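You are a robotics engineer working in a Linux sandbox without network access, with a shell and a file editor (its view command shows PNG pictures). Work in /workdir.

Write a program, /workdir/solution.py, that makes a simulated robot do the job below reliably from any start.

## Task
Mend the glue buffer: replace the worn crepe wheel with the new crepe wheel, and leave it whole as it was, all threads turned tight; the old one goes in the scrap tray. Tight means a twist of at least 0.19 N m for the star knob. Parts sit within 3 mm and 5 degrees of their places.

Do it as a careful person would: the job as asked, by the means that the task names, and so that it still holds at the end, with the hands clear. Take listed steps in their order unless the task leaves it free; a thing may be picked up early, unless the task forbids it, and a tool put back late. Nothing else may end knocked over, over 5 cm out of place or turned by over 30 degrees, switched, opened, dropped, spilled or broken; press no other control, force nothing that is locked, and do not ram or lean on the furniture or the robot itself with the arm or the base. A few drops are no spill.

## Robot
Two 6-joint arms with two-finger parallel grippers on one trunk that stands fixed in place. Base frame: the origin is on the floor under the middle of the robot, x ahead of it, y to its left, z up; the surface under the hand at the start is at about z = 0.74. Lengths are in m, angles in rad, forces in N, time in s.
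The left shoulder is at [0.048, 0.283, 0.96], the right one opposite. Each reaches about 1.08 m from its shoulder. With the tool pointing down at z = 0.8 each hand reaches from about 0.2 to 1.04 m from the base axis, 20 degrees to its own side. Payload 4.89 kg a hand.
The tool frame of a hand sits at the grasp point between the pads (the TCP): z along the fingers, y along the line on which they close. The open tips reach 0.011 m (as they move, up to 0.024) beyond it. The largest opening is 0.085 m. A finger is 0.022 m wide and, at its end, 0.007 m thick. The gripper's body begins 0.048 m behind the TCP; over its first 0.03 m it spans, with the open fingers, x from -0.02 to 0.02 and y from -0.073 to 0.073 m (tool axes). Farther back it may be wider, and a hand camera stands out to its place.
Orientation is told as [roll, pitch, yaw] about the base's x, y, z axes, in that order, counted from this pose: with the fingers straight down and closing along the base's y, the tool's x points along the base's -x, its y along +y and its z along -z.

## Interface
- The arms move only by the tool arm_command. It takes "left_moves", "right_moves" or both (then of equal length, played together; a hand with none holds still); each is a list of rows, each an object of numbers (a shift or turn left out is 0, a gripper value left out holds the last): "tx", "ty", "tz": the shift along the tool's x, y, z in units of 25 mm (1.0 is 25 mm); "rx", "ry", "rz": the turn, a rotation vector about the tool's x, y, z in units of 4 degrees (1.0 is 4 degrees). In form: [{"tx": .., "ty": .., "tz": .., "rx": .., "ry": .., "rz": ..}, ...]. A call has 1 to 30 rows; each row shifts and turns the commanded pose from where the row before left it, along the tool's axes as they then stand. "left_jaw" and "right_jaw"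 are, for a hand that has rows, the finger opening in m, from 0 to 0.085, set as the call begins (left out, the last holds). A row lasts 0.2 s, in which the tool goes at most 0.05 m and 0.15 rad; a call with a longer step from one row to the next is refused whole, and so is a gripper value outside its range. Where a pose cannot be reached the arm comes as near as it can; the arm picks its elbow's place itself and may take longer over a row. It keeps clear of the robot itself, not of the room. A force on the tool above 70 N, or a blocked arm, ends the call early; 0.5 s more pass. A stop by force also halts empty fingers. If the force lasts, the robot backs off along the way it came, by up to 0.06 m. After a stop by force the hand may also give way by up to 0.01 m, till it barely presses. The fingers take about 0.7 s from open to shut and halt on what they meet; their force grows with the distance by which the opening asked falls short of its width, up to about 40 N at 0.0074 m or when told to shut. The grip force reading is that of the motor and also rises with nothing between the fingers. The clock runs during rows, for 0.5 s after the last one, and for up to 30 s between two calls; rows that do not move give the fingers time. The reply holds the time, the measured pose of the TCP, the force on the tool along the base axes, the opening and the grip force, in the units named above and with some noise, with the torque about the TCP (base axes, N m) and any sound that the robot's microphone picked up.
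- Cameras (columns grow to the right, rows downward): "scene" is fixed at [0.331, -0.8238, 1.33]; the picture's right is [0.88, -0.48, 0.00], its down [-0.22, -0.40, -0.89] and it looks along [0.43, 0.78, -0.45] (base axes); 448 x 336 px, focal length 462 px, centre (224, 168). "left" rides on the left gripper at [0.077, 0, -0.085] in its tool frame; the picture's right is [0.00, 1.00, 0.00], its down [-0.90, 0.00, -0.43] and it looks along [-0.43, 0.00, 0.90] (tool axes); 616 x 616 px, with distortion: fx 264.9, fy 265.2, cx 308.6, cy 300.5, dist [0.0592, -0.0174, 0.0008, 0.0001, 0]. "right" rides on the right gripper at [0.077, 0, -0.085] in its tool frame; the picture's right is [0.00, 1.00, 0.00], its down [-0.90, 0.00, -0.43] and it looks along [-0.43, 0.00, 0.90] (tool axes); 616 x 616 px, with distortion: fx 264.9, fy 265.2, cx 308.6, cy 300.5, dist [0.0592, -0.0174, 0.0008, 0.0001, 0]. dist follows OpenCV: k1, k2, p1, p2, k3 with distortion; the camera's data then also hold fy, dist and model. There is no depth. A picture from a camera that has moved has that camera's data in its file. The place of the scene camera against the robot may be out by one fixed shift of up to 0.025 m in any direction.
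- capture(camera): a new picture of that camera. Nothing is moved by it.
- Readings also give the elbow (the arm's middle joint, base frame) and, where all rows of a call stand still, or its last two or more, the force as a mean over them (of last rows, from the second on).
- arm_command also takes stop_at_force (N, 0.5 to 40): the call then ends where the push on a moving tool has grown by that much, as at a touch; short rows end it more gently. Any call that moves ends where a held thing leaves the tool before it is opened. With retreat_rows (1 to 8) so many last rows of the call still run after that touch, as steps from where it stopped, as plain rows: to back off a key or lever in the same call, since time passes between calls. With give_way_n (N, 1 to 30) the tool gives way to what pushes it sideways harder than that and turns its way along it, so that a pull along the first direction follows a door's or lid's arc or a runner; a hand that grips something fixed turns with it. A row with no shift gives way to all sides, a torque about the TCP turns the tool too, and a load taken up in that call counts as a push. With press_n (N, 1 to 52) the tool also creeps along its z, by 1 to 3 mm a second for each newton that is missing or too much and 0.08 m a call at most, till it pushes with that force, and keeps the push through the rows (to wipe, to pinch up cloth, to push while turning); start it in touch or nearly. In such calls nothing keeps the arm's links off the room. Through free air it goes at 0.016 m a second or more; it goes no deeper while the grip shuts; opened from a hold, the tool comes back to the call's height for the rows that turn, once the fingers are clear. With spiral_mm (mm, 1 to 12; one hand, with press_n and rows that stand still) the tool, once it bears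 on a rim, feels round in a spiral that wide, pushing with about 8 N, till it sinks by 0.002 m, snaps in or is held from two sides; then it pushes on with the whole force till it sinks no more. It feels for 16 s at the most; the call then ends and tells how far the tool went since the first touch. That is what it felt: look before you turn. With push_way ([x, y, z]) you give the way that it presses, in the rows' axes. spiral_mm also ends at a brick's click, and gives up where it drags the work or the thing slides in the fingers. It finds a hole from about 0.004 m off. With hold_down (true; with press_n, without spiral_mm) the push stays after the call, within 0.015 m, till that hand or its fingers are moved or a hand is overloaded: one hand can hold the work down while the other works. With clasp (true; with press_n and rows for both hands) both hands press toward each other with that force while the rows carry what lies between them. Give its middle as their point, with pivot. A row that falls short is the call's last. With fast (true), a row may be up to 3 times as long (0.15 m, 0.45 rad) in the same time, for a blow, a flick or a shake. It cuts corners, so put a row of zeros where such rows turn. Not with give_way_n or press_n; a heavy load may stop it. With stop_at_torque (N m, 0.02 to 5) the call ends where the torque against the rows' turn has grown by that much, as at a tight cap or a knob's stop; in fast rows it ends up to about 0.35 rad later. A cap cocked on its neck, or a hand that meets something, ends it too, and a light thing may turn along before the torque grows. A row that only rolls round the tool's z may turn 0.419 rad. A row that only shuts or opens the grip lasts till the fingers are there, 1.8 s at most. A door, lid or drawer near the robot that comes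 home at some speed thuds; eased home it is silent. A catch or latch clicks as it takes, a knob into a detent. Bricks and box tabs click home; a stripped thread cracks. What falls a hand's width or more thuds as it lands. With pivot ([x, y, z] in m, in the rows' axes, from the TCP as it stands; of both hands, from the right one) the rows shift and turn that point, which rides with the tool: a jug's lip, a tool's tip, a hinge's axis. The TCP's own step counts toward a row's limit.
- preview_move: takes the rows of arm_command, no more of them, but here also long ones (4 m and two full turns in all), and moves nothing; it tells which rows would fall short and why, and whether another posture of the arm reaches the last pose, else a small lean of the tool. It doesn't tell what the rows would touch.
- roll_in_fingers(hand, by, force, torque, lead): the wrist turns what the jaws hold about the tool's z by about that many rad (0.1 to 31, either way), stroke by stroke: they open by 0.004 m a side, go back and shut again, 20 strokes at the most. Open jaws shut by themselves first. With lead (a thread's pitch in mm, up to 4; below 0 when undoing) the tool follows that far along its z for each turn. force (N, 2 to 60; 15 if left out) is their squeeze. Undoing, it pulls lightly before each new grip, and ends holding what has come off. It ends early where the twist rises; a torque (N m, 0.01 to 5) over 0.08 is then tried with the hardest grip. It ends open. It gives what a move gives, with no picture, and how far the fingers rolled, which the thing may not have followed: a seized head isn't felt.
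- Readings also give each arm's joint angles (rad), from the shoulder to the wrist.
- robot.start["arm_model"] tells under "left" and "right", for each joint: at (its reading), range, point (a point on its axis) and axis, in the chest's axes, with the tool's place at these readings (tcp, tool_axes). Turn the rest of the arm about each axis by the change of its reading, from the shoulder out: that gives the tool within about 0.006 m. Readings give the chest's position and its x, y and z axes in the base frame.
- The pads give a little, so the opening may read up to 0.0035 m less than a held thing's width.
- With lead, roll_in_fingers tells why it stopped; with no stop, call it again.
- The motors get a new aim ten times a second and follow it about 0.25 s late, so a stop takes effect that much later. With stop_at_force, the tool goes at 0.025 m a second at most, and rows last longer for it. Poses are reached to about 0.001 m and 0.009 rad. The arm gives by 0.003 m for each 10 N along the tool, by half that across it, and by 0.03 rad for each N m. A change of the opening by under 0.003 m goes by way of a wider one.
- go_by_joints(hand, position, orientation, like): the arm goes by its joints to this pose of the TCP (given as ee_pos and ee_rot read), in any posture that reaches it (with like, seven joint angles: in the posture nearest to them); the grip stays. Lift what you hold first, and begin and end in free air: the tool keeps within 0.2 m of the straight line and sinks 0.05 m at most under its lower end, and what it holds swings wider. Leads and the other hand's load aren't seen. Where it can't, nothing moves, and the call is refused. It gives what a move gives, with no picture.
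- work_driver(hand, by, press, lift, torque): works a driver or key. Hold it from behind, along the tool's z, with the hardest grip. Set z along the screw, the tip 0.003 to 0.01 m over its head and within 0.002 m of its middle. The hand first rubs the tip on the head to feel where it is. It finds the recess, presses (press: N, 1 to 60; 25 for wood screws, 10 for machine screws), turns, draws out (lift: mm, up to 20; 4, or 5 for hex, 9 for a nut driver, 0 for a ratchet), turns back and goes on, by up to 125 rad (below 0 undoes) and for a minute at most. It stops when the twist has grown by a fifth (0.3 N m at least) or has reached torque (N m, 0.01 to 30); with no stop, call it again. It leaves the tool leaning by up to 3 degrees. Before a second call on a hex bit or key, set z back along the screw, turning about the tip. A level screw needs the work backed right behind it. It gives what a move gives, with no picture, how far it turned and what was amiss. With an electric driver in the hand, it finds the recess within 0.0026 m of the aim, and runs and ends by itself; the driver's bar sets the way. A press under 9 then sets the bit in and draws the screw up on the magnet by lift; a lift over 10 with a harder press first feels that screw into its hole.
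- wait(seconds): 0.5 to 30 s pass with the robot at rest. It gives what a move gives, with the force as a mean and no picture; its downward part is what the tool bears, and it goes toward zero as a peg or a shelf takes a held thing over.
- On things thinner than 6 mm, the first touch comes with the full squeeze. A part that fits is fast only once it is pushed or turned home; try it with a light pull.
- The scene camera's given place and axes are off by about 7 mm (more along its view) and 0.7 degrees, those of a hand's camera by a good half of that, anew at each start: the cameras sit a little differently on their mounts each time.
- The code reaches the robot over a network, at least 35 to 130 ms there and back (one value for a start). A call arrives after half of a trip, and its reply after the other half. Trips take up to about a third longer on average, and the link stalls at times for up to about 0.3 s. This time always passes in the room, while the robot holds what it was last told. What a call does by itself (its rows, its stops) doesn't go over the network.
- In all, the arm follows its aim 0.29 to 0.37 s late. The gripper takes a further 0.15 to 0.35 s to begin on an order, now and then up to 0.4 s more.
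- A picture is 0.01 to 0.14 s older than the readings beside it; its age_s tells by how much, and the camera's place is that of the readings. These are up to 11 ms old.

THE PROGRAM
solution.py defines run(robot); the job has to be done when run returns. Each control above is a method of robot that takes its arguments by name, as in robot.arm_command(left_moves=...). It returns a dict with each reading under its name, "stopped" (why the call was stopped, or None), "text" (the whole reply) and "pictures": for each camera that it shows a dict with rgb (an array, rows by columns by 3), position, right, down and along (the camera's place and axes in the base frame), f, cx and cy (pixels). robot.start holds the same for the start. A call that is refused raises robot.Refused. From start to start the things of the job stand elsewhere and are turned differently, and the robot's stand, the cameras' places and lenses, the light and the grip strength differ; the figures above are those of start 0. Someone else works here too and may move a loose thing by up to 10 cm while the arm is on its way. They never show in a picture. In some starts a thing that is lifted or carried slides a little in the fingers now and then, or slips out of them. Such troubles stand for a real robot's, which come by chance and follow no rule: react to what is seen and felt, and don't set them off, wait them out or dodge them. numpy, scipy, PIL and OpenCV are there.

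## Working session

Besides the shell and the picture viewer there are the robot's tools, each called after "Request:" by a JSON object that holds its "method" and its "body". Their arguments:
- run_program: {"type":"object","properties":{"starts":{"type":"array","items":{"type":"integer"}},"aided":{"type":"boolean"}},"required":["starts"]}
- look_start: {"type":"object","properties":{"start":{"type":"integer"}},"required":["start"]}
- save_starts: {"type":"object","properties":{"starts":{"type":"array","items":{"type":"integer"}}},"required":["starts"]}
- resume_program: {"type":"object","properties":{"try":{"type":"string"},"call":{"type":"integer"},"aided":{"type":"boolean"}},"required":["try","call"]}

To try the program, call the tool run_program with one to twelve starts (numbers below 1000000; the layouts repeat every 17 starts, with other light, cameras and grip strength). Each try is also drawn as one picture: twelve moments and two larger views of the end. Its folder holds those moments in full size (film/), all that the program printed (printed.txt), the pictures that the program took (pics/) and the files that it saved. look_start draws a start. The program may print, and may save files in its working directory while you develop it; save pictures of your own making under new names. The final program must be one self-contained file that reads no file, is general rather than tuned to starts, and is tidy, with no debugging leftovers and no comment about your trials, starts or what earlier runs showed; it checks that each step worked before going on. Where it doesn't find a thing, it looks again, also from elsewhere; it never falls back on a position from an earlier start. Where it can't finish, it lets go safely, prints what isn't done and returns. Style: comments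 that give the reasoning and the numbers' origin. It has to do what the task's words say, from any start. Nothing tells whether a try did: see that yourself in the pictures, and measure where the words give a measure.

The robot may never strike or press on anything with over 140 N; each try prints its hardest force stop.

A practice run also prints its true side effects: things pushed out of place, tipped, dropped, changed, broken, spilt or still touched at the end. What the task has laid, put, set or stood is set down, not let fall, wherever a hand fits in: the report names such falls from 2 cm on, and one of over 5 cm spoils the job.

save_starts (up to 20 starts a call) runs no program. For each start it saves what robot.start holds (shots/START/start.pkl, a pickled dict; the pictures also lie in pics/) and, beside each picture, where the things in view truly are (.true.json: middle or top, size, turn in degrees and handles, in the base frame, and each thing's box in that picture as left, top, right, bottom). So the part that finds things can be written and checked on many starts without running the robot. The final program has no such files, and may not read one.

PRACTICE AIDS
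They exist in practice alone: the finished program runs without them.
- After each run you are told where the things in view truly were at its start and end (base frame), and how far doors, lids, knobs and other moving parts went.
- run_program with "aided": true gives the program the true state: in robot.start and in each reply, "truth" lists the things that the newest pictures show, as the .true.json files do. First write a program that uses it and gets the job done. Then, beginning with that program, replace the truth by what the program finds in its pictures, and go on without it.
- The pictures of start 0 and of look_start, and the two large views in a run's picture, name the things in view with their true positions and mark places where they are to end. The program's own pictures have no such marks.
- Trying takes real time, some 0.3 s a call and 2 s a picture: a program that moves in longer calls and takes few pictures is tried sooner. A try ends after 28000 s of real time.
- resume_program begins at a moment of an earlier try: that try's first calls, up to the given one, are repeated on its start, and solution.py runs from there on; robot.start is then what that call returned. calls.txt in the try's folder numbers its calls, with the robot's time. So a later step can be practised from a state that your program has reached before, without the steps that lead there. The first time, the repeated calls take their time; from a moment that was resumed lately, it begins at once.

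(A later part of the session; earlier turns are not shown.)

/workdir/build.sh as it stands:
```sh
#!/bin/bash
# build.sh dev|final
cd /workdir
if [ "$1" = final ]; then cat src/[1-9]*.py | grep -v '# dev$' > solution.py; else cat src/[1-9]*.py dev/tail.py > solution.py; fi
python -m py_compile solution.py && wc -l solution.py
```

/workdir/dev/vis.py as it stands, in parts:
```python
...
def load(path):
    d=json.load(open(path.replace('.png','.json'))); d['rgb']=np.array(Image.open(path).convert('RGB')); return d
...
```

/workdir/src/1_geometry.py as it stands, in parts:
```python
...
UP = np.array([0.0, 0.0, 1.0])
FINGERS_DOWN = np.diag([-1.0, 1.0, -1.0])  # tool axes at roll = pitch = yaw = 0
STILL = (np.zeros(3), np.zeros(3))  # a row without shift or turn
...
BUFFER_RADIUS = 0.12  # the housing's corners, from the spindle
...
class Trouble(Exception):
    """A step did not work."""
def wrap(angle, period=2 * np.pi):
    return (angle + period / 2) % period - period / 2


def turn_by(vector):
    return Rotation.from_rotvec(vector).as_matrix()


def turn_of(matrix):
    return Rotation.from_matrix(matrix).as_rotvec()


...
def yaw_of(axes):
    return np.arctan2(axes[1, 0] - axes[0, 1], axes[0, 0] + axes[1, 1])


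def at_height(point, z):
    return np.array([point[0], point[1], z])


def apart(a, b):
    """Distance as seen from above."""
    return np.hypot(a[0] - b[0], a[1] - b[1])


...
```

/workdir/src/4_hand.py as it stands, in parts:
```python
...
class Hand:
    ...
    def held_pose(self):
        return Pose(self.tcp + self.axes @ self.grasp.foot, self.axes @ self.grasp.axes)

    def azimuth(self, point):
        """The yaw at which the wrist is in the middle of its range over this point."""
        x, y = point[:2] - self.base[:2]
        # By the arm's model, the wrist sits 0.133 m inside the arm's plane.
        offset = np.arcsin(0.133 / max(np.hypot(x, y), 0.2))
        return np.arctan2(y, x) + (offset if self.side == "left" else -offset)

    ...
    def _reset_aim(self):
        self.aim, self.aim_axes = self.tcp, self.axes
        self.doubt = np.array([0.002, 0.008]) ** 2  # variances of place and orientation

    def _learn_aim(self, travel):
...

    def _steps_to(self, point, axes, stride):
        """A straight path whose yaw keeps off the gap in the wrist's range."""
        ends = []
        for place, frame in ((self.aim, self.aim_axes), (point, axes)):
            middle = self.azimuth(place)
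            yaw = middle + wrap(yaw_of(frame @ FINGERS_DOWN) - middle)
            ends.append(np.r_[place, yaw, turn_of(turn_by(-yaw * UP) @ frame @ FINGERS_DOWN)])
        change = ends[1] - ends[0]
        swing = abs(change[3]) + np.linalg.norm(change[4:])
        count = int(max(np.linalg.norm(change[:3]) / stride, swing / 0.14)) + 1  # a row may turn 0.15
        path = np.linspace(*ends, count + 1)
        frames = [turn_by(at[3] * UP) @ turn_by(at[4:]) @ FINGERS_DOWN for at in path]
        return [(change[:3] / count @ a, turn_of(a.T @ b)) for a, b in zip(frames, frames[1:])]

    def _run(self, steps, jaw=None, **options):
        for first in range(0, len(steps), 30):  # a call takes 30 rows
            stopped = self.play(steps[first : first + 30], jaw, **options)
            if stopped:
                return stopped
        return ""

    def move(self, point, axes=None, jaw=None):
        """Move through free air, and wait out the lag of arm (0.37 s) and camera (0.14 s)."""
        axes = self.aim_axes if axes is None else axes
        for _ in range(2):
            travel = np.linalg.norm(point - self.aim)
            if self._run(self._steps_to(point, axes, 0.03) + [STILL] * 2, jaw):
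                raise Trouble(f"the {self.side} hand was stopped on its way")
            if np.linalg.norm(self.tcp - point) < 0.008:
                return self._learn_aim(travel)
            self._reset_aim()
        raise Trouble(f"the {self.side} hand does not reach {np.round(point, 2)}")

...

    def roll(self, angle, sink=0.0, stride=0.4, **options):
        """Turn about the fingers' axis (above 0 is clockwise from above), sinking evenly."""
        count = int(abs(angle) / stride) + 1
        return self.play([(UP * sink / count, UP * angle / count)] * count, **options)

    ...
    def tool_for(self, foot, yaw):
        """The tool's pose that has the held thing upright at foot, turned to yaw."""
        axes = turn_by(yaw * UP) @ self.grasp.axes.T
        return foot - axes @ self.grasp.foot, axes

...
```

```bash
cd /workdir && cat src/5_job.py dev/tail.py
```

```text
# ---------------------------------------------------------------- the job

# Stances for calibrating a camera on a target, as (yaw from the arm's azimuth, height over the
# knob's top, step along the heading, lean). Opposite yaws part the camera's shift from the
# target's place; different heights and leans part the camera's turn from its shift.
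CALIBRATION_STANCES = [(0, 0.09, -0.02, 0.1), (0, 0.035, -0.03, 0.35), (0, 0.035, 0, 0),
                       (1.75, 0.04, 0.06, 0), (2.4, 0.035, 0, 0),
                       (-1.75, 0.04, 0.06, 0), (-2.4, 0.035, 0, 0)]

# Places from which a hand's camera overlooks the bench, 0.39 m above it.
LOOKOUTS = {"right": [(0.64, -0.12), (0.52, -0.30), (0.52, 0.02), (0.72, -0.28), (0.40, -0.12)],
            "left": [(0.64, 0.20), (0.52, 0.05), (0.70, 0.36), (0.48, 0.32), (0.45, -0.08)]}

# Where the parts are laid aside if there is room, from the spindle: in front of the buffer,
# and the worn wheel to the left, where both hands reach it.
ASIDE = {STAR_KNOB: (-0.21, -0.06), STEEL_FLANGE: (-0.21, 0.0),
         WORN_WHEEL: (-0.21, 0.16), NEW_WHEEL: (-0.21, -0.16)}

# Ways in which a part may have slid between the pads: along the tool's x, along its z, and
# turned about its y. A fit reaches about 3 mm and 0.1 rad from each.
SLIDES = [(x, z, turn) for turn in (0, 0.18, -0.18) for z in (0, 0.005, 0.01) for x in (0, 0.005, -0.005)]

ATTEMPTS = 5


class WheelChange:
    def __init__(self, robot):
        self.places = {}
        self.right, self.left = Hand(robot, "right", self.places), Hand(robot, "left", self.places)
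        self.table = TABLE_GUESS
        self.spindle = None  # middle of the collar, on which the wheel sits
        self.shaft_yaw = None
        self.attempt = 0  # of the step at hand

    # ------------------------------------------------------------ getting about

    @property
    def knob_top(self):
        return self.table + COLLAR + WHOLE_STACK.height

    def clear_height(self, hand):
        """TCP height at which fingers and load pass 15 mm above the knob's place."""
        return self.knob_top + 0.015 + (hand.grasp.foot[2] if hand.held else 0.024)

    def travel(self, hand, point, axes, jaw=None):
        """Up, across and down, so that nothing is swept off the bench."""
        level = self.clear_height(hand)
        if apart(hand.aim, point) > 0.02:
            if hand.aim[2] < level - 0.005:
                hand.move(hand.within_reach(at_height(hand.aim, level)))
            if point[2] < level - 0.005:
                hand.move(hand.within_reach(at_height(point, level)), axes, jaw)
                if hand.feel(point + 0.003 * UP, 8, stride=0.01):
                    raise Trouble(f"something is in the {hand.side} hand's way")
        hand.move(point, axes, jaw)

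    def look_from(self, hand, point, axes):
        self.travel(hand, hand.within_reach(point), axes, OPEN)
        return hand.look()

    def park(self, hand):
        self.travel(hand, np.array([0.40, hand.base[1], self.table + 0.38]), pointing_down(0), OPEN)

    def overlook(self, hand):
        """Pictures of the whole bench, from one lookout after the other."""
        for x, y in LOOKOUTS[hand.side]:
            yield self.look_from(hand, np.array([x, y, self.table + 0.39]), pointing_down(0, 0.1))

    def roomy_yaw(self, hand, point):
        """The yaw that keeps fingers and camera clear of the buffer and the other parts."""
        def room(yaw):
            ahead, side = heading(yaw), heading(yaw + np.pi / 2)
            fingers, camera = [point + 0.06 * side, point - 0.06 * side], point - 0.09 * ahead
            gaps = [apart(corner, self.spindle) - BUFFER_RADIUS for corner in fingers + [camera]]
            gaps += [apart(finger, foot) - 0.03 for finger in fingers for foot in self.places.values()
                     if apart(foot, point) > 0.03]
            return min(min(gaps), 0.03)

        # Where there is a choice, each attempt comes from another side than the one before.
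        middle, liked = hand.azimuth(point), (0, 1.3, -0.7, 0.7, -1.3)[self.attempt]
        turns = np.radians(np.arange(-120, 121, 15))
        return middle + max(turns, key=lambda turn: room(middle + turn) - 0.003 * abs(turn - liked))

    # ------------------------------------------------------------ finding things

    def calibrate(self, hand, thing, foot):
        """Find how the camera sits on its mount, from views round a thing. Returns its pose, or None."""
        top = UP * thing.shape.height
        views, pixels = [], []
        for turn, height, step, lean in CALIBRATION_STANCES:
            yaw = hand.azimuth(foot) + turn
            stance = at_height(foot, self.knob_top + height) + step * heading(yaw)
            view = self.look_from(hand, stance, pointing_down(yaw, lean))
            places = candidates(view, thing, foot, 0.07, count=1)
            if places:
                views.append(view)
                pixels.append(view.project(places[0] + top))
            elif not views:
                return None
        if len(views) < 5:
            return None

        def misses(x):
            seen = [view.project(foot + top + x[6:], x[:6]) for view in views]
            return np.r_[np.ravel(np.subtract(seen, pixels)), x[:6] / MOUNT_SPREAD]

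        rough = least_squares(misses, np.zeros(9), x_scale=1e-3, loss="soft_l1").x
        hand.camera.mount = rough[:6]
        found = fit_any_yaw(thing, thing.shape, views, Pose.upright(foot + rough[6:]), UPRIGHT,
                            with_mount=True, reaches=(6, 5, 4, 3, 3, 2, 2, 1.5, 1.5))
        note("calibrated", hand.side, found.mount * 1000, found.pose.foot, found.match)  # dev
        # The poorest of seven views sees less than a single good one.
        if found.match < GOOD_MATCH - 0.15:
            hand.camera.mount = np.zeros(6)
            return None
        hand.camera.mount = found.mount
        return found.pose

    def find_spindle(self):
        hand = self.right
        self.park(self.left)
        for view in self.overlook(hand):
            for foot in candidates(view, STACK, at_height(hand.tcp, self.table + COLLAR), 0.35, count=1):
                pose = self.calibrate(hand, STACK, foot)
                if pose:
                    self.spindle, self.table = pose.foot, pose.foot[2] - COLLAR
                    self.places.update(dict.fromkeys((STAR_KNOB, STEEL_FLANGE, WORN_WHEEL), pose.foot))
                    return
        raise Trouble("the buffer's spindle was not found")

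    def sight(self, hand, thing):
        """Places where the thing may be: first near its last one, then anywhere on the bench."""
        def guesses(view, middle, half):
            yield from candidates(view, thing, at_height(middle, self.table), half, count=2)
            if apart(middle, self.spindle) < half:  # it may have dropped on the housing
                yield from candidates(view, thing, self.spindle + HOUSING_TOP * UP, 0.11, count=1)

        if thing in self.places:
            above = at_height(self.places[thing], self.table + 0.23)
            yield from guesses(self.look_from(hand, above, pointing_down(hand.azimuth(above))), above, 0.15)
        for view in self.overlook(hand):
            yield from guesses(view, hand.tcp, 0.35)

    def find(self, hand, thing):
        """Pose of a loose part, seen from just above it; the hand stays there."""
        for foot in self.sight(hand, thing):
            # Look again after every approach: someone may move the part meanwhile.
            for _ in range(4):
                hover = foot + (thing.shape.height + 0.04) * UP
                view = self.look_from(hand, hover, pointing_down(self.roomy_yaw(hand, foot)))
                pose = locate(view, thing, foot, 0.05) or locate(view, thing, foot, 0.13)
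                if pose is None:
                    break
                self.places[thing] = pose.foot
                if apart(pose.foot, foot) < 0.015:
                    return pose
                foot = pose.foot
        raise Trouble(f"the {thing.name} was not found")

    def on_spindle(self, thing):
        """Pose of the part if it is anywhere along the spindle, else None."""
        hand = self.right
        above = at_height(self.spindle, self.knob_top + 0.04)
        # One view from nearly straight above and one from 30 degrees aside, to tell the height.
        views = []
        for turn, step in ((-1.6, 0.05), (0, 0)):
            yaw = hand.azimuth(self.spindle) + turn
            views.append(self.look_from(hand, above + step * heading(yaw), pointing_down(yaw)))
        poses = [Pose.upright(self.spindle + z * UP) for z in np.arange(thing.seat, STUD_TOP + 0.004, 0.006)]
        pose = first_fit(thing, thing.mounted, views, poses, (UPRIGHT, LOOSE))
        note("on spindle", thing.name, pose and [(pose.foot - self.seat(thing)) * 1000, np.degrees(pose.yaw), np.degrees(pose.tilt)])  # dev
        return pose

    def free_spot(self, hand, thing):
        """A bare place on the table for the thing, with room for the hand."""
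        wish = at_height(self.spindle[:2] + ASIDE[thing], self.table)
        view = self.look_from(hand, wish + 0.33 * UP, pointing_down(0))
        plan = Plan(view, wish, 0.3, self.table, 0.002)
        edges = np.hypot(*plan.slopes()).max(2) > 0.03
        bare = np.pad(plan.hue(GREY) & (plan.light > 0.6) & ~edges, 1).astype(np.uint8)
        room = cv2.distanceTransform(bare, cv2.DIST_L2, 5)[1:-1, 1:-1] * plan.cell
        for foot in self.places.values():  # the steel flange hardly shows on the table
            room = np.minimum(room, np.linalg.norm(plan.points - foot, axis=2) - 0.03)
        merit = 5 * np.minimum(room, 0.09) - np.linalg.norm(plan.points - wish, axis=2)
        best = np.unravel_index(merit.argmax(), merit.shape)
        note("free spot", plan.points[best], room[best])  # dev
        if room[best] < 0.055:  # a wheel's radius, and what the hand may be off
            raise Trouble("there is no free place on the table")
        return plan.points[best]

    def check_grasp(self, hand):
        """See how the part sits in the fingers now; it may have slid. Returns whether it was seen."""
        thing, expected = hand.held, hand.held_pose
        poses = []
        for x, z, turn in SLIDES:
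            swing = turn_by(turn * hand.axes[:, 1])
            foot = hand.tcp + swing @ (expected.foot - hand.tcp) + hand.axes @ [x, 0, z]
            poses.append(Pose(foot, swing @ expected.axes))
        pose = first_fit(thing, thing.shape, [hand.look()], poses, [LOOSE])
        note("in hand", thing.name, pose and [(pose.foot - expected.foot) @ hand.axes * 1000, np.degrees(turn_of(pose.axes @ expected.axes.T) @ hand.axes), pose.foot])  # dev
        if pose:
            hand.note_grasp(pose)
        return pose is not None

    # ------------------------------------------------------------ picking and placing

    def take_hold(self, hand, thing, pose, yaw):
        """Come down round the part, along its axis, and shut the fingers on it."""
        up = pose.axes[:, 2]
        axes = turn_by(np.cross(UP, up)) @ pointing_down(yaw)
        self.travel(hand, pose.foot + (thing.shape.height + 0.03) * up, axes, thing.width + 0.02)
        if hand.feel(pose.foot + (thing.tips + tip_reach(thing.width)) * up, 8):
            raise Trouble(f"the fingers met something on their way to the {thing.name}")
        hand.grip(thing, pose)

    def pick_up(self, hand, thing):
        pose = self.find(hand, thing)
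        self.take_hold(hand, thing, pose, yaw_of(hand.aim_axes @ FINGERS_DOWN))
        hand.move(hand.aim + 0.02 * UP)

    def set_down(self, hand, foot):
        """Stand the held part on a surface, letting go only once it touches."""
        yaw = self.roomy_yaw(hand, foot)
        # At 45 mm the part is still above whatever may have been put there: a wheel has 40 mm.
        self.travel(hand, *hand.tool_for(foot + 0.05 * UP, hand.held_yaw(yaw)))
        self.check_grasp(hand)
        hand.move(*hand.tool_for(foot + 0.045 * UP, hand.held_yaw(yaw)))
        touched = hand.feel(hand.aim - 0.055 * UP, 4, stride=0.002)
        note("set down", hand.held.name, touched, (hand.held_pose.foot - foot) * 1000)  # dev
        if not touched or hand.held_pose.foot[2] > foot[2] + 0.009:  # the thinnest part has 12 mm
            raise Trouble(f"the {hand.held.name} met no level ground")
        hand.release()
        hand.move(hand.aim + 0.04 * UP)

    # ------------------------------------------------------------ work at the spindle

    def seat(self, thing):
        return self.spindle + thing.seat * UP

    def held_height(self):
        """Of the part in the right hand, above the collar."""
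        return self.right.held_pose.foot[2] - self.spindle[2]

    def grip_knob(self, height, turn):
        """Grip the knob anew, height above its seat, with the wrist turned from its middle."""
        hand = self.right
        middle = hand.azimuth(self.spindle)
        foot = self.seat(STAR_KNOB) + height * UP
        hand.release()
        hand.roll(wrap(yaw_of(hand.aim_axes @ FINGERS_DOWN) - middle) - turn)
        hand.move(foot + (STAR_KNOB.tips + tip_reach(STAR_KNOB.width)) * UP, pointing_down(middle + turn))
        hand.grip(STAR_KNOB, Pose.upright(foot))

    def knob_is_free(self):
        """Pull by 4 mm: a thread holds the hand back with some 7 N, a free knob follows."""
        hand = self.right
        before = hand.tcp[2]
        hand.play([(-0.004 * UP, np.zeros(3)), STILL, STILL])
        free = hand.tcp[2] - before > 0.002
        hand.play([(0.004 * UP, np.zeros(3))])
        return free

    def unscrew_knob(self, height):
        """Undo the knob, which stands height above its seat, till it comes away."""
        hand = self.right
        pose = Pose.upright(self.seat(STAR_KNOB) + height * UP)
        self.take_hold(hand, STAR_KNOB, pose, hand.azimuth(self.spindle) - STROKE / 2)
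        for _ in range(14):  # the thread has eight strokes
            hand.roll(-STROKE, -FEED)
            height = min(height + FEED, THREAD_LENGTH)
            if height > THREAD_LENGTH - 2 * FEED and self.knob_is_free():
                return
            self.grip_knob(height, -STROKE / 2)
        raise Trouble("the star knob does not come off")

    def lift_off(self):
        """Draw the held part straight up till it is clear of the stud."""
        hand = self.right
        for _ in range(4):
            if not hand.feel(hand.aim + (STUD_TOP + 0.01 - self.held_height()) * UP, 15, stride=0.005):
                return
        raise Trouble(f"the {hand.held.name} sticks on the spindle")

    def fetch(self, thing):
        """Get the part into the right hand, from the spindle or from wherever else it is."""
        hand = self.right
        near_spindle = thing in self.places and apart(self.places[thing], self.spindle) < 0.05
        pose = self.on_spindle(thing) if near_spindle else None
        if pose is None:
            return self.pick_up(hand, thing)
        if thing is WORN_WHEEL and self.shaft_yaw is None:
            self.shaft_yaw = pose.yaw  # its square bore shows better than the bare shaft will
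        if thing is STAR_KNOB:
            self.unscrew_knob(pose.foot[2] - self.seat(thing)[2])
        else:
            self.take_hold(hand, thing, pose, hand.azimuth(self.spindle))
        return self.lift_off()

    def take_off(self, thing):
        spot = self.free_spot(self.right, thing)
        self.fetch(thing)
        self.set_down(self.right, spot)

    def lower_onto_spindle(self, tool_yaw, rim, goal):
        """Thread the held part over the spindle: it enters at rim and ends at goal, above the collar."""
        hand, thing = self.right, self.right.held

        def tool_at(height, twist):
            yaw = hand.held_yaw(tool_yaw)
            if thing is NEW_WHEEL:
                yaw += wrap(self.shaft_yaw - yaw, thing.period) + twist
            return hand.tool_for(self.spindle + height * UP, yaw)

        def push(force):
            hand.feel(hand.aim - (self.held_height() - goal + 0.004) * UP, force, stride=0.003)
            note("pushed", thing.name, force, (self.held_height() - goal) * 1000)  # dev

        # The square bore has 0.05 rad of play either way.
        for twist in (0, 0.045, -0.045):
            self.travel(hand, *tool_at(STUD_TOP + 0.018, twist))
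            if not self.check_grasp(hand):
                raise Trouble(f"the {thing.name} sits badly in the fingers")
            for gap in (0.012, 0.006):  # short moves end closer to their aim
                hand.move(*tool_at(STUD_TOP + gap, twist))
            push(5)
            if self.held_height() > rim - 0.002:
                hand.play([STILL] * 5, press_n=10, spiral_mm=3)
                note("spiral", thing.name, (self.held_height() - goal) * 1000)  # dev
            if goal + 0.0015 < self.held_height() < rim - 0.002:  # on, but rubbing
                push(15)
            if self.held_height() > goal + 0.002:
                self.check_grasp(hand)  # it may be home all the same, having slid
            if self.held_height() < goal + 0.003:
                return
            self.lift_off()
        raise Trouble(f"the {thing.name} does not go on")

    def check_seat(self, thing):
        """Half of the 3 mm and 5 degrees allowed are left for what the camera may be off."""
        pose = self.on_spindle(thing)
        if pose is None or np.linalg.norm(pose.foot - self.seat(thing)) > 0.002 or pose.tilt > 0.045:
            raise Trouble(f"the {thing.name} is not on its seat")

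    def put_on(self, thing):
        self.fetch(thing)
        rim = SHAFT_TOP if thing is NEW_WHEEL else STUD_TOP
        self.lower_onto_spindle(self.right.azimuth(self.spindle), rim, thing.seat)
        self.right.release()
        self.check_seat(thing)

    def run_knob_down(self):
        """Start the knob on its thread, and turn it till it meets the flange."""
        hand = self.right
        for _ in range(3):
            self.grip_knob(THREAD_LENGTH, STROKE / 2)
            hand.roll(STROKE, FEED + 0.001, 0.25, stop_at_torque=0.12)  # 1 mm more presses with 3 N
            if not self.knob_is_free():
                break
        else:
            raise Trouble("the star knob's thread did not take")
        height = THREAD_LENGTH - FEED
        for _ in range(12):
            self.grip_knob(height, STROKE / 2)
            # The running thread takes 0.05 N m.
            if not hand.roll(STROKE, FEED, 0.25, stop_at_torque=0.12):
                height = max(height - FEED, 0)
            elif height < 0.003:
                return
        raise Trouble("the star knob does not run down its thread")

    def tighten_knob(self):
        """Turn on in steps of 2 degrees, which add some 0.04 N m each."""
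        hand = self.right
        self.grip_knob(0, STROKE / 2)
        twists = [0, 0]
        for _ in range(45):  # enough for the fingers to ride over one lobe and catch again
            hand.roll(0.035)
            twists.append(hand.reading("torque")[2])
            if np.mean(twists[-3:]) > TIGHT:
                return
        raise Trouble("the star knob does not get tight")

    def screw_on_knob(self):
        self.fetch(STAR_KNOB)
        yaw = self.right.azimuth(self.spindle) + STROKE / 2
        self.lower_onto_spindle(yaw, STUD_TOP, STAR_KNOB.seat + THREAD_LENGTH)
        self.run_knob_down()
        self.tighten_knob()
        self.right.release()
        self.check_seat(STAR_KNOB)

    # ------------------------------------------------------------ the scrap tray

    def sight_tray(self):
        for view in self.overlook(self.left):
            floor, _ = locate_tray(view, at_height(self.left.tcp, self.table))
            if floor is not None:
                return floor
        raise Trouble("the scrap tray was not found")

    def find_tray(self, floor):
        """The middle of the tray's floor, seen from above, and the picture."""
        hand = self.left
        for turn in (1.6, -1.6, 1.6, 0.8):
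            # A step past the tray keeps a held wheel out of the view; sideways, it costs no reach.
            yaw = hand.azimuth(floor) + turn
            view = self.look_from(hand, floor + 0.24 * UP + 0.06 * heading(yaw), pointing_down(yaw))
            seen, whole = locate_tray(view, at_height(floor, self.table))
            if whole and apart(seen, floor) < 0.04:
                return seen, view
            floor = self.sight_tray() if seen is None else seen
        raise Trouble("the scrap tray cannot be seen whole")

    def scrap_worn_wheel(self):
        hand = self.left
        self.park(self.right)
        floor = self.sight_tray()
        if not hand.camera.mount.any():
            if not any(self.calibrate(hand, WORN_WHEEL, foot) for foot in self.sight(hand, WORN_WHEEL)):
                raise Trouble("the worn wheel was not found")
        self.pick_up(hand, WORN_WHEEL)
        floor, _ = self.find_tray(floor)
        self.set_down(hand, floor)
        floor, view = self.find_tray(floor)
        if not locate(view, WORN_WHEEL, floor, 0.03):  # the tray leaves it 25 mm of room a side
            raise Trouble("the worn wheel is not in the tray")

    # ------------------------------------------------------------ the whole job

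    def let_go(self, hand):
        """After a mishap: stand a held part down where it is safe, and rise with the hand empty."""
        for _ in range(3):
            try:
                if hand.held:
                    foot = hand.held_pose.foot
                    if apart(foot, self.spindle) < 0.006 and foot[2] < self.spindle[2] + STUD_TOP - 0.002:
                        hand.feel(hand.aim - STUD_TOP * UP, 5)  # the spindle guides it
                    else:
                        self.set_down(hand, self.free_spot(hand, hand.held))
                hand.release()
                level = max(hand.aim[2], self.clear_height(hand))
                return hand.move(hand.within_reach(at_height(hand.aim, level)))
            except Trouble as trouble:
                print(f"While letting go, {trouble}.")
                note("TROUBLE letting go", trouble)  # dev

    def persist(self, hand, step, *arguments):
        """Try a step till it works. Each attempt finds its part anew. Returns whether it did."""
        for self.attempt in range(ATTEMPTS):
            try:
                step(*arguments)
                return True
            except Trouble as trouble:
                print(f"Attempt {self.attempt + 1}: {trouble}.")
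                note("TROUBLE", trouble)  # dev
                self.let_go(hand)
        return False

    def work(self):
        steps = [("find the spindle", self.find_spindle),
                 ("take off the star knob", self.take_off, STAR_KNOB),
                 ("take off the flange", self.take_off, STEEL_FLANGE),
                 ("take off the worn wheel", self.take_off, WORN_WHEEL),
                 ("fit the new wheel", self.put_on, NEW_WHEEL),
                 ("fit the flange", self.put_on, STEEL_FLANGE),
                 ("screw the star knob tight", self.screw_on_knob)]
        while steps and self.persist(self.right, *steps[0][1:]):
            del steps[0]
        undone = [step[0] for step in steps]
        if "take off the worn wheel" in undone or not self.persist(self.left, self.scrap_worn_wheel):
            undone.append("put the worn wheel in the scrap tray")
        for hand in (self.left, self.right):
            if not self.persist(hand, self.park, hand):
                undone.append(f"take the {hand.side} hand away")
        print("Not done: " + "; ".join(undone) + "." if undone else "The wheel is changed.")


def run(robot):
    WheelChange(robot).work()


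# ======== development harness (not part of the final program) ========
import pickle, traceback
np.set_printoptions(precision=4, suppress=True, linewidth=220, legacy='1.25')
_LOG = open('log.txt', 'w'); _REC = []; _STATE = {'n': 0, 'truth': None}
def _fmt(a):
    if isinstance(a, (float, np.floating)): return f'{a:.3f}'
    if isinstance(a, (list, tuple)): return '[' + ' '.join(_fmt(x) for x in a) + ']'
    return str(a)
def note(*a):
    _LOG.write(' '.join(_fmt(x) for x in a) + '\n'); _LOG.flush()
def note_call(h, n, opt):
    r = h.reply; s = h.side
    ex = {k: v for k, v in r.items() if not k.startswith(('left', 'right', 'chest')) and k not in ('text', 'stopped', 'clock', 'truth', 'pictures', 'stops so far')}
    note(f"  #{_STATE['n']} t{r['clock']} {s[0]} n{n}", {k.split('_')[-1]: round(v, 3) for k, v in opt.items()} or '', r[s + '_ee_pos'], 'e', np.round((h.tcp - h.aim) * 1000, 1), r[s + '_ee_rot'], 'F', np.array(r.get(s + '_mean force', r[s + '_force'])), 'T', r[s + '_torque'][2], 'w', round(h.opening * 1000, 1), (r['stopped'] or '').split('): ')[-1][:150], {k[:40]: v for k, v in ex.items() if not k.startswith('stopped')} or '')
class _Robot:
    def __init__(s, r): s.r = r; s.start = r.start; s.Refused = r.Refused; s.last = r.start
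    def __getattr__(s, name):
        def call(**k):
            rep = getattr(s.r, name)(**k); _STATE['n'] += 1
            if name == 'capture':
                T = [t for t in rep.get('truth', []) if ('centre' in t or 'top' in t) and not t['name'].startswith(('felt', 'leaf'))]
                note(f"  #{_STATE['n']} capture", *[f"| {t['name'].split()[0]} {t.get('centre', t.get('top'))} y{t['yaw']} t{t.get('tilt', '')}" for t in T])
                _REC.append(dict(n=_STATE['n'], side=k['camera'], pic={a: b for a, b in rep['pictures'][k['camera']].items() if a != 'rgb'}, truth=T,
                                 reply={a: b for a, b in s.last.items() if a not in ('pictures', 'truth')}, where=[f.name for f in traceback.extract_stack()[-8:-1]], **_info(k['camera'])))
            else: s.last = rep
            return rep
        return call
_JOB = []
def _info(side):
    j = _JOB[0]; h = getattr(j, side, j.right)
    return dict(mount=h.camera.mount.copy(), white=h.camera.white, cplace=h.camera.place, caxes=h.camera.axes, held=h.held and h.held.name, grasp=h.grasp and (h.grasp.foot.copy(), h.grasp.axes.copy()), spindle=j.spindle, table=j.table)
_init = WheelChange.__init__
def _init2(s, robot): _init(s, robot); _JOB.append(s)
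WheelChange.__init__ = _init2
_run = run
def run(robot):
    try: _run(_Robot(robot))
    except Exception:
        note(traceback.format_exc()); print(traceback.format_exc()[-600:])
    pickle.dump(_REC, open('rec.pkl', 'wb'))
```

```bash
cd /workdir && ./build.sh final && grep -n 'note(' solution.py; grep -n 'note_call\|open(' solution.py; cp solution.py dev/final_v1.py.txt
```

```text
1105 solution.py
```

Request:
{"method": "run_program", "body": {"starts": [18,19]}}

```text
start 18: the program ran to its end; ended at 654 s after 332 calls; force stops 0; side effects: none; picture: runs/015_start18/film.png
truly, at the start (base frame, m): new crepe wheel middle [0.666, -0.344, 0.76], turned 88.0 degrees; steel flange middle [0.65, -0.1, 0.886], turned -90.0 degrees; star knob middle [0.65, -0.1, 0.904], turned -90.0 degrees; worn crepe wheel middle [0.65, -0.1, 0.86], turned -90.0 degrees; scrap tray top [0.63, 0.201, 0.744], turned -53.0 degrees; scrap tray middle [0.63, 0.201, 0.757], turned -53.0 degrees
truly, at the end (base frame, m): new crepe wheel middle [0.65, -0.1, 0.86], turned 91.0 degrees; steel flange middle [0.651, -0.1, 0.886], turned -95.0 degrees; star knob middle [0.65, -0.1, 0.904], turned 73.0 degrees; worn crepe wheel middle [0.63, 0.2, 0.764], turned 21.0 degrees; scrap tray top [0.63, 0.201, 0.744], turned -53.0 degrees
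Attempt 1: the worn wheel slipped out of the fingers.
Attempt 1: the star knob slipped out of the fingers.
Attempt 1: the worn wheel slipped out of the fingers.
The wheel is changed.

start 19: the program ran to its end; ended at 666 s after 316 calls; force stops 0; side effects: none; picture: runs/015_start19/film.png
truly, at the start (base frame, m): new crepe wheel middle [0.69, -0.248, 0.76], turned 147.0 degrees; steel flange middle [0.8, 0.0, 0.886], turned -90.0 degrees; star knob middle [0.8, 0.0, 0.904], turned -90.0 degrees; worn crepe wheel middle [0.8, 0.0, 0.86], turned -90.0 degrees; scrap tray top [0.855, 0.259, 0.744], turned -123.0 degrees
truly, at the end (base frame, m): new crepe wheel middle [0.8, -0.001, 0.86], turned -180.0 degrees; worn crepe wheel middle [0.855, 0.259, 0.764], turned -54.0 degrees; scrap tray top [0.855, 0.259, 0.744], turned -123.0 degrees
Attempt 1: the star knob slipped out of the fingers.
Attempt 1: the worn wheel slipped out of the fingers.
The wheel is changed.
```

View /workdir/runs/015_start19/film.png

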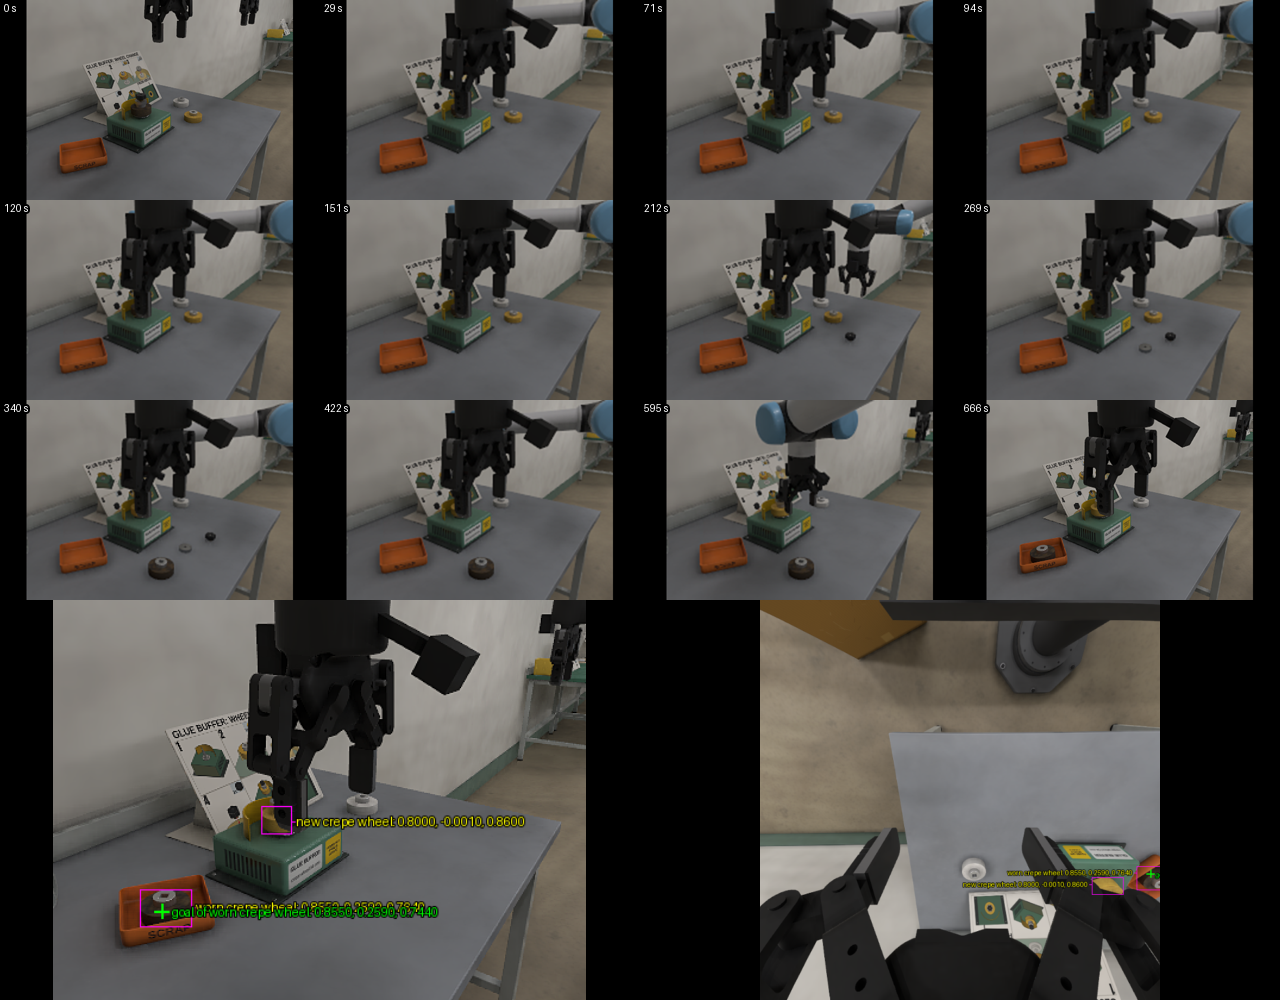

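```bash
cd /workdir && ls runs/015_start19 runs/015_start19/film; cat runs/015_start19/printed.txt; head -30 runs/015_start19/calls.txt
```

```text
runs/015_start19:
calls.txt
film
film.png
pics
printed.txt
solution.py

runs/015_start19/film:
00_0s.png
01_29s.png
02_71s.png
03_94s.png
04_120s.png
05_151s.png
06_212s.png
07_269s.png
08_340s.png
09_422s.png
10_595s.png
11_666s.png
Attempt 1: the star knob slipped out of the fingers.
Attempt 1: the worn wheel slipped out of the fingers.
The wheel is changed.
1 2.8 s arm_command
2 5.5 s arm_command
3 5.6 s capture
4 10.4 s arm_command
5 10.6 s capture
6 12.5 s arm_command
7 12.6 s capture
8 14.7 s arm_command
9 14.8 s capture
10 18.9 s arm_command
11 19.0 s capture
12 21.4 s arm_command
13 21.6 s capture
14 28.6 s arm_command
15 29.8 s arm_command
16 29.9 s capture
17 32.4 s arm_command
18 32.5 s capture
19 38.5 s arm_command
20 38.6 s capture
21 41.7 s arm_command
22 41.8 s capture
23 45.4 s arm_command
24 45.5 s capture
25 50.7 s arm_command
26 52.7 s arm_command
27 54.7 s arm_command
28 58.2 s arm_command
29 59.8 s arm_command
30 63.3 s arm_command
```

```bash
cd /workdir && python - <<'E'
import pickle,glob,numpy as np
np.set_printoptions(precision=2,suppress=True)
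for i in range(20):
    try: s=pickle.load(open(f'shots/{i}/start.pkl','rb'))
    except Exception as e: continue
    p=s['pictures']['scene']; print(i,np.array(p['position']),np.array(p['along']), np.array(s['left_ee_pos']), np.array(s['right_ee_pos']))
E
cat dev/env.py dev/t_hand.py; for d in runs/014_*; do echo $d $(grep -c '^spiral' $d/log.txt) $(grep '^spiral' $d/log.txt | tr '\n' ';'); done
```

```text
0 [ 0.33 -0.82  1.33] [ 0.43  0.78 -0.45] [0.61 0.24 1.12] [ 0.53 -0.27  1.13]
1 [-0.01  0.56  1.14] [ 0.66 -0.7  -0.26] [0.47 0.09 1.18] [ 0.51 -0.35  1.19]
2 [ 0.08 -1.03  1.21] [ 0.57  0.79 -0.22] [0.53 0.17 1.14] [ 0.53 -0.17  1.09]
3 [-0.17 -1.33  1.57] [ 0.55  0.75 -0.36] [0.52 0.21 1.14] [ 0.5  -0.26  1.1 ]
4 [0.22 1.   1.26] [ 0.43 -0.86 -0.28] [0.54 0.15 1.15] [ 0.64 -0.41  1.13]
5 [ 0.17 -1.04  1.43] [ 0.48  0.79 -0.39] [0.51 0.22 1.13] [ 0.59 -0.17  1.1 ]
6 [ 0.67 -0.89  1.11] [-0.03  0.98 -0.21] [0.49 0.28 1.19] [ 0.45 -0.14  1.2 ]
7 [ 0.43 -0.97  1.13] [ 0.39  0.89 -0.23] [0.52 0.21 1.16] [ 0.52 -0.21  1.13]
8 [ 0.16 -1.11  1.18] [ 0.55  0.82 -0.17] [0.62 0.31 1.1 ] [ 0.5  -0.25  1.18]
9 [ 0.02 -1.27  1.24] [ 0.55  0.8  -0.25] [0.53 0.17 1.13] [ 0.62 -0.39  1.16]
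10 [ 0.27 -0.77  1.19] [ 0.59  0.77 -0.26] [0.49 0.26 1.11] [ 0.54 -0.16  1.15]
11 [ 0.09 -1.69  1.55] [ 0.34  0.87 -0.36] [0.47 0.08 1.18] [ 0.53 -0.3   1.15]
12 [ 0.15 -0.66  1.3 ] [ 0.69  0.59 -0.42] [0.52 0.2  1.13] [ 0.56 -0.25  1.18]
13 [ 0.29 -0.8   1.18] [ 0.54  0.81 -0.24] [0.49 0.27 1.16] [ 0.52 -0.2   1.2 ]
14 [ 0.21 -1.18  1.41] [ 0.42  0.82 -0.38] [0.55 0.13 1.1 ] [ 0.55 -0.37  1.12]
15 [ 0.18 -0.78  1.25] [ 0.62  0.73 -0.3 ] [0.48 0.29 1.2 ] [ 0.54 -0.15  1.13]
16 [0.03 0.62 1.34] [ 0.55 -0.68 -0.48] [0.59 0.21 1.14] [ 0.6  -0.25  1.13]
import sys,pickle,time,glob,os,json; sys.path.insert(0,'/workdir')
exec(''.join(open(f).read() for f in sorted(glob.glob('/workdir/src/[1-9]*.py'))))
from PIL import Image; from mont import mont
np.set_printoptions(precision=2,suppress=True,linewidth=200,legacy='1.25')
VERB=[False]
def note(*a):
    if VERB[0]: print(*a)
def draw(v,shape,pose,mount=None,z=3,half=75,label=None):
    P,_=shape.outline((v.place(mount)-pose.foot)@pose.axes); uv=v.project(pose.foot+P@pose.axes.T,mount)
    c=np.clip(uv.mean(0).astype(int),half,615-half); im=(255*(np.clip(v.rgb*(0.6+0.4*v.clear[...,None]),0,255)/255)**.7).astype(np.uint8)[c[1]-half:c[1]+half,c[0]-half:c[0]+half]
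    im=cv2.resize(im,None,fx=z,fy=z,interpolation=cv2.INTER_CUBIC)
    for u in uv: cv2.circle(im,tuple(np.round((u-c+half+.5)*z-.5).astype(int)),1,(255,0,255),-1)
    if label: cv2.putText(im,label,(4,16),0,.55,(0,255,255),2)
    return im
def records(run):
    R=pickle.load(open(f'{run}/rec.pkl','rb'))
    F=[f for f in sorted(glob.glob(f'{run}/pics/*.png'),key=lambda f:int(os.path.basename(f).split('_')[0])) if '/000_' not in f]
    assert len(F)==len(R),(len(F),len(R))
    for r,f in zip(R,F): r['run']=run; r['file']=f
    return R
def view_of(r):
    cam=Camera(); cam.mount=r['mount']; s=r['side']; rep=r['reply']
    if r.get('cplace') is not None: cam.white,cam.place,cam.axes=r['white'],r['cplace'],r['caxes']
    pic=dict(r['pic']); pic['rgb']=np.array(Image.open(r['file']).convert('RGB'))
    r['tcp']=np.array(rep[s+'_ee_pos']); r['axes']=Rotation.from_euler('xyz',rep[s+'_ee_rot']).as_matrix()@FINGERS_DOWN
    return View(pic,cam,r['tcp'],r['axes'],rep[s+'_gripper_width'])
exec(open('/workdir/dev/env.py').read())
TH={t.name:t for t in (NEW_WHEEL,WORN_WHEEL,STEEL_FLANGE,STAR_KNOB)}
KEY={'new wheel':'new','worn wheel':'worn','flange':'steel','star knob':'star'}
HALF={'new wheel':.02,'worn wheel':.02,'flange':.006,'star knob':.012}
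for run in sys.argv[1:]:
    R=records(run); 
    sp=[t for t in R[0]['truth'] if t['name'].startswith('star')][0]['centre']
    off=None
    for r in R:
        if r['spindle'] is not None and off is None:
            off=r['spindle']-(np.array(sp)-[0,0,.064]); print(run,'vision-truth at spindle',off*1000)
        if r['where'][-2]!='check_grasp': continue
        v=view_of(r); th=TH[r['held']]
        exp=Pose(r['tcp']+r['axes']@r['grasp'][0], r['axes']@r['grasp'][1])
        p=first_fit(th,th.shape,[v],[exp],[LOOSE])
        T=[t for t in r['truth'] if t['name'].startswith(KEY[th.name])]
        if not T or p is None: print('   ',th.name,'no truth/fit'); continue
        c=np.array(T[0]['centre']); e=p.foot+p.axes[:,2]*HALF[th.name]
        print('   ',r['side'],f'{th.name:11s}','yaw %.2f'%yaw_of(r['axes']@FINGERS_DOWN),'vis-truth-off (tool)',(e-c-off)@r['axes']*1000,' truth+off-tcp',(c+off-r['tcp'])@r['axes']*1000,'tilt',np.round(np.degrees(p.tilt),1),T[0].get('tilt'))
runs/014_start10 1 spiral star knob -1.854;
runs/014_start11 1 spiral star knob -1.187;
runs/014_start13 0
runs/014_start14 0
runs/014_start15 0
runs/014_start16 0
runs/014_start17 0
runs/014_start2 0
runs/014_start3 0
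runs/014_start4 0
runs/014_start5 1 spiral star knob -1.123;
runs/014_start9 0
```

```bash
cd /workdir && python - <<'E'
import re
p='src/4_hand.py'; s=open(p).read()
old=s[s.index("    def _steps_to(self"):s.index("    def _run(self")]
new='''    def _steps(self, start, end, stride):
        """A straight path between two (place, axes), whose yaw keeps off the gap in the wrist's range."""
        ends = []
        for place, frame in (start, end):
            middle = self.azimuth(place)
            yaw = middle + wrap(yaw_of(frame @ FINGERS_DOWN) - middle)
            ends.append(np.r_[place, yaw, turn_of(turn_by(-yaw * UP) @ frame @ FINGERS_DOWN)])
        change = ends[1] - ends[0]
        swing = abs(change[3]) + np.linalg.norm(change[4:])
        count = int(max(np.linalg.norm(change[:3]) / stride, swing / 0.14)) + 1  # a row may turn 0.15
        path = np.linspace(*ends, count + 1)
        frames = [turn_by(at[3] * UP) @ turn_by(at[4:]) @ FINGERS_DOWN for at in path]
        return [(change[:3] / count @ a, turn_of(a.T @ b)) for a, b in zip(frames, frames[1:])]

'''
s=s.replace(old,new)
old=s[s.index("    def move(self"):s.index("    def roll(self")]
new='''    def move(self, point, axes=None, jaw=None, via=()):
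        """Move through free air, by way of these (place, axes).

        A still row after each leg keeps the arm, which is 0.37 s late, from cutting the
        corner. One more at the end covers the age of the next picture (0.14 s).
        """
        goal = point, self.aim_axes if axes is None else axes
        for corners in (via, ()):
            travel = np.linalg.norm(point - self.aim)
            poses = [(self.aim, self.aim_axes), *corners, goal]
            steps = [step for leg in zip(poses, poses[1:]) for step in self._steps(*leg, 0.04) + [STILL]]
            if self._run(steps + [STILL], jaw):
                raise Trouble(f"the {self.side} hand was stopped on its way")
            if np.linalg.norm(self.tcp - point) < 0.008:
                return self._learn_aim(travel)
            self._reset_aim()
        raise Trouble(f"the {self.side} hand does not reach {np.round(point, 2)}")

    def feel(self, point, force, stride=0.004):
        """Move slowly till the push has grown by force. Returns whether it met something."""
        steps = self._steps((self.aim, self.aim_axes), (point, self.aim_axes), stride)
        return bool(self._run(steps, stop_at_force=force))

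'''
s=s.replace(old,new)
open(p,'w').write(s)

p='src/5_job.py'; s=open(p).read()
s=s.replace('''    def look_from(self''','''    def carry(self, hand, foot, yaw):
        """Bring the held part to foot, upright and turned to yaw.

        It goes low over the table and high only across the buffer, so that a part that
        slips has a short fall onto level ground.
        """
        low = self.table + 0.055  # over a wheel (40 mm), even if the part has slid by 10 mm
        corners, last = [], None
        for place in np.linspace(hand.held_pose.foot, foot, 100):
            # 50 mm: the radius of a wheel, and some.
            level = self.knob_top + 0.01 if apart(place, self.spindle) < BUFFER_RADIUS + 0.05 else low
            if level != last:
                corners += [at_height(place, z) for z in (last, level) if z is not None]
            last = level
        via, turned = [], hand.held_pose.yaw
        for corner in corners:
            via.append(hand.tool_for(corner, turned))
            turned = yaw if corner[2] == low else turned
        hand.move(*hand.tool_for(foot, yaw), via=via)

    def look_from(self''')
s=s.replace("np.array([0.40, hand.base[1], self.table + 0.38])","np.array([0.42, hand.base[1], self.table + 0.55])")
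open(p,'w').write(s)
E
grep -n 'def pick_up' -A22 src/5_job.py
```

```text
238:    def pick_up(self, hand, thing):
239-        pose = self.find(hand, thing)
240-        self.take_hold(hand, thing, pose, yaw_of(hand.aim_axes @ FINGERS_DOWN))
241-        hand.move(hand.aim + 0.02 * UP)
242-
243-    def set_down(self, hand, foot):
244-        """Stand the held part on a surface, letting go only once it touches."""
245-        yaw = self.roomy_yaw(hand, foot)
246-        # At 45 mm the part is still above whatever may have been put there: a wheel has 40 mm.
247-        self.travel(hand, *hand.tool_for(foot + 0.05 * UP, hand.held_yaw(yaw)))
248-        self.check_grasp(hand)
249-        hand.move(*hand.tool_for(foot + 0.045 * UP, hand.held_yaw(yaw)))
250-        touched = hand.feel(hand.aim - 0.055 * UP, 4, stride=0.002)
251-        note("set down", hand.held.name, touched, (hand.held_pose.foot - foot) * 1000)  # dev
252-        if not touched or hand.held_pose.foot[2] > foot[2] + 0.009:  # the thinnest part has 12 mm
253-            raise Trouble(f"the {hand.held.name} met no level ground")
254-        hand.release()
255-        hand.move(hand.aim + 0.04 * UP)
256-
257-    # ------------------------------------------------------------ work at the spindle
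258-
259-    def seat(self, thing):
260-        return self.spindle + thing.seat * UP
```

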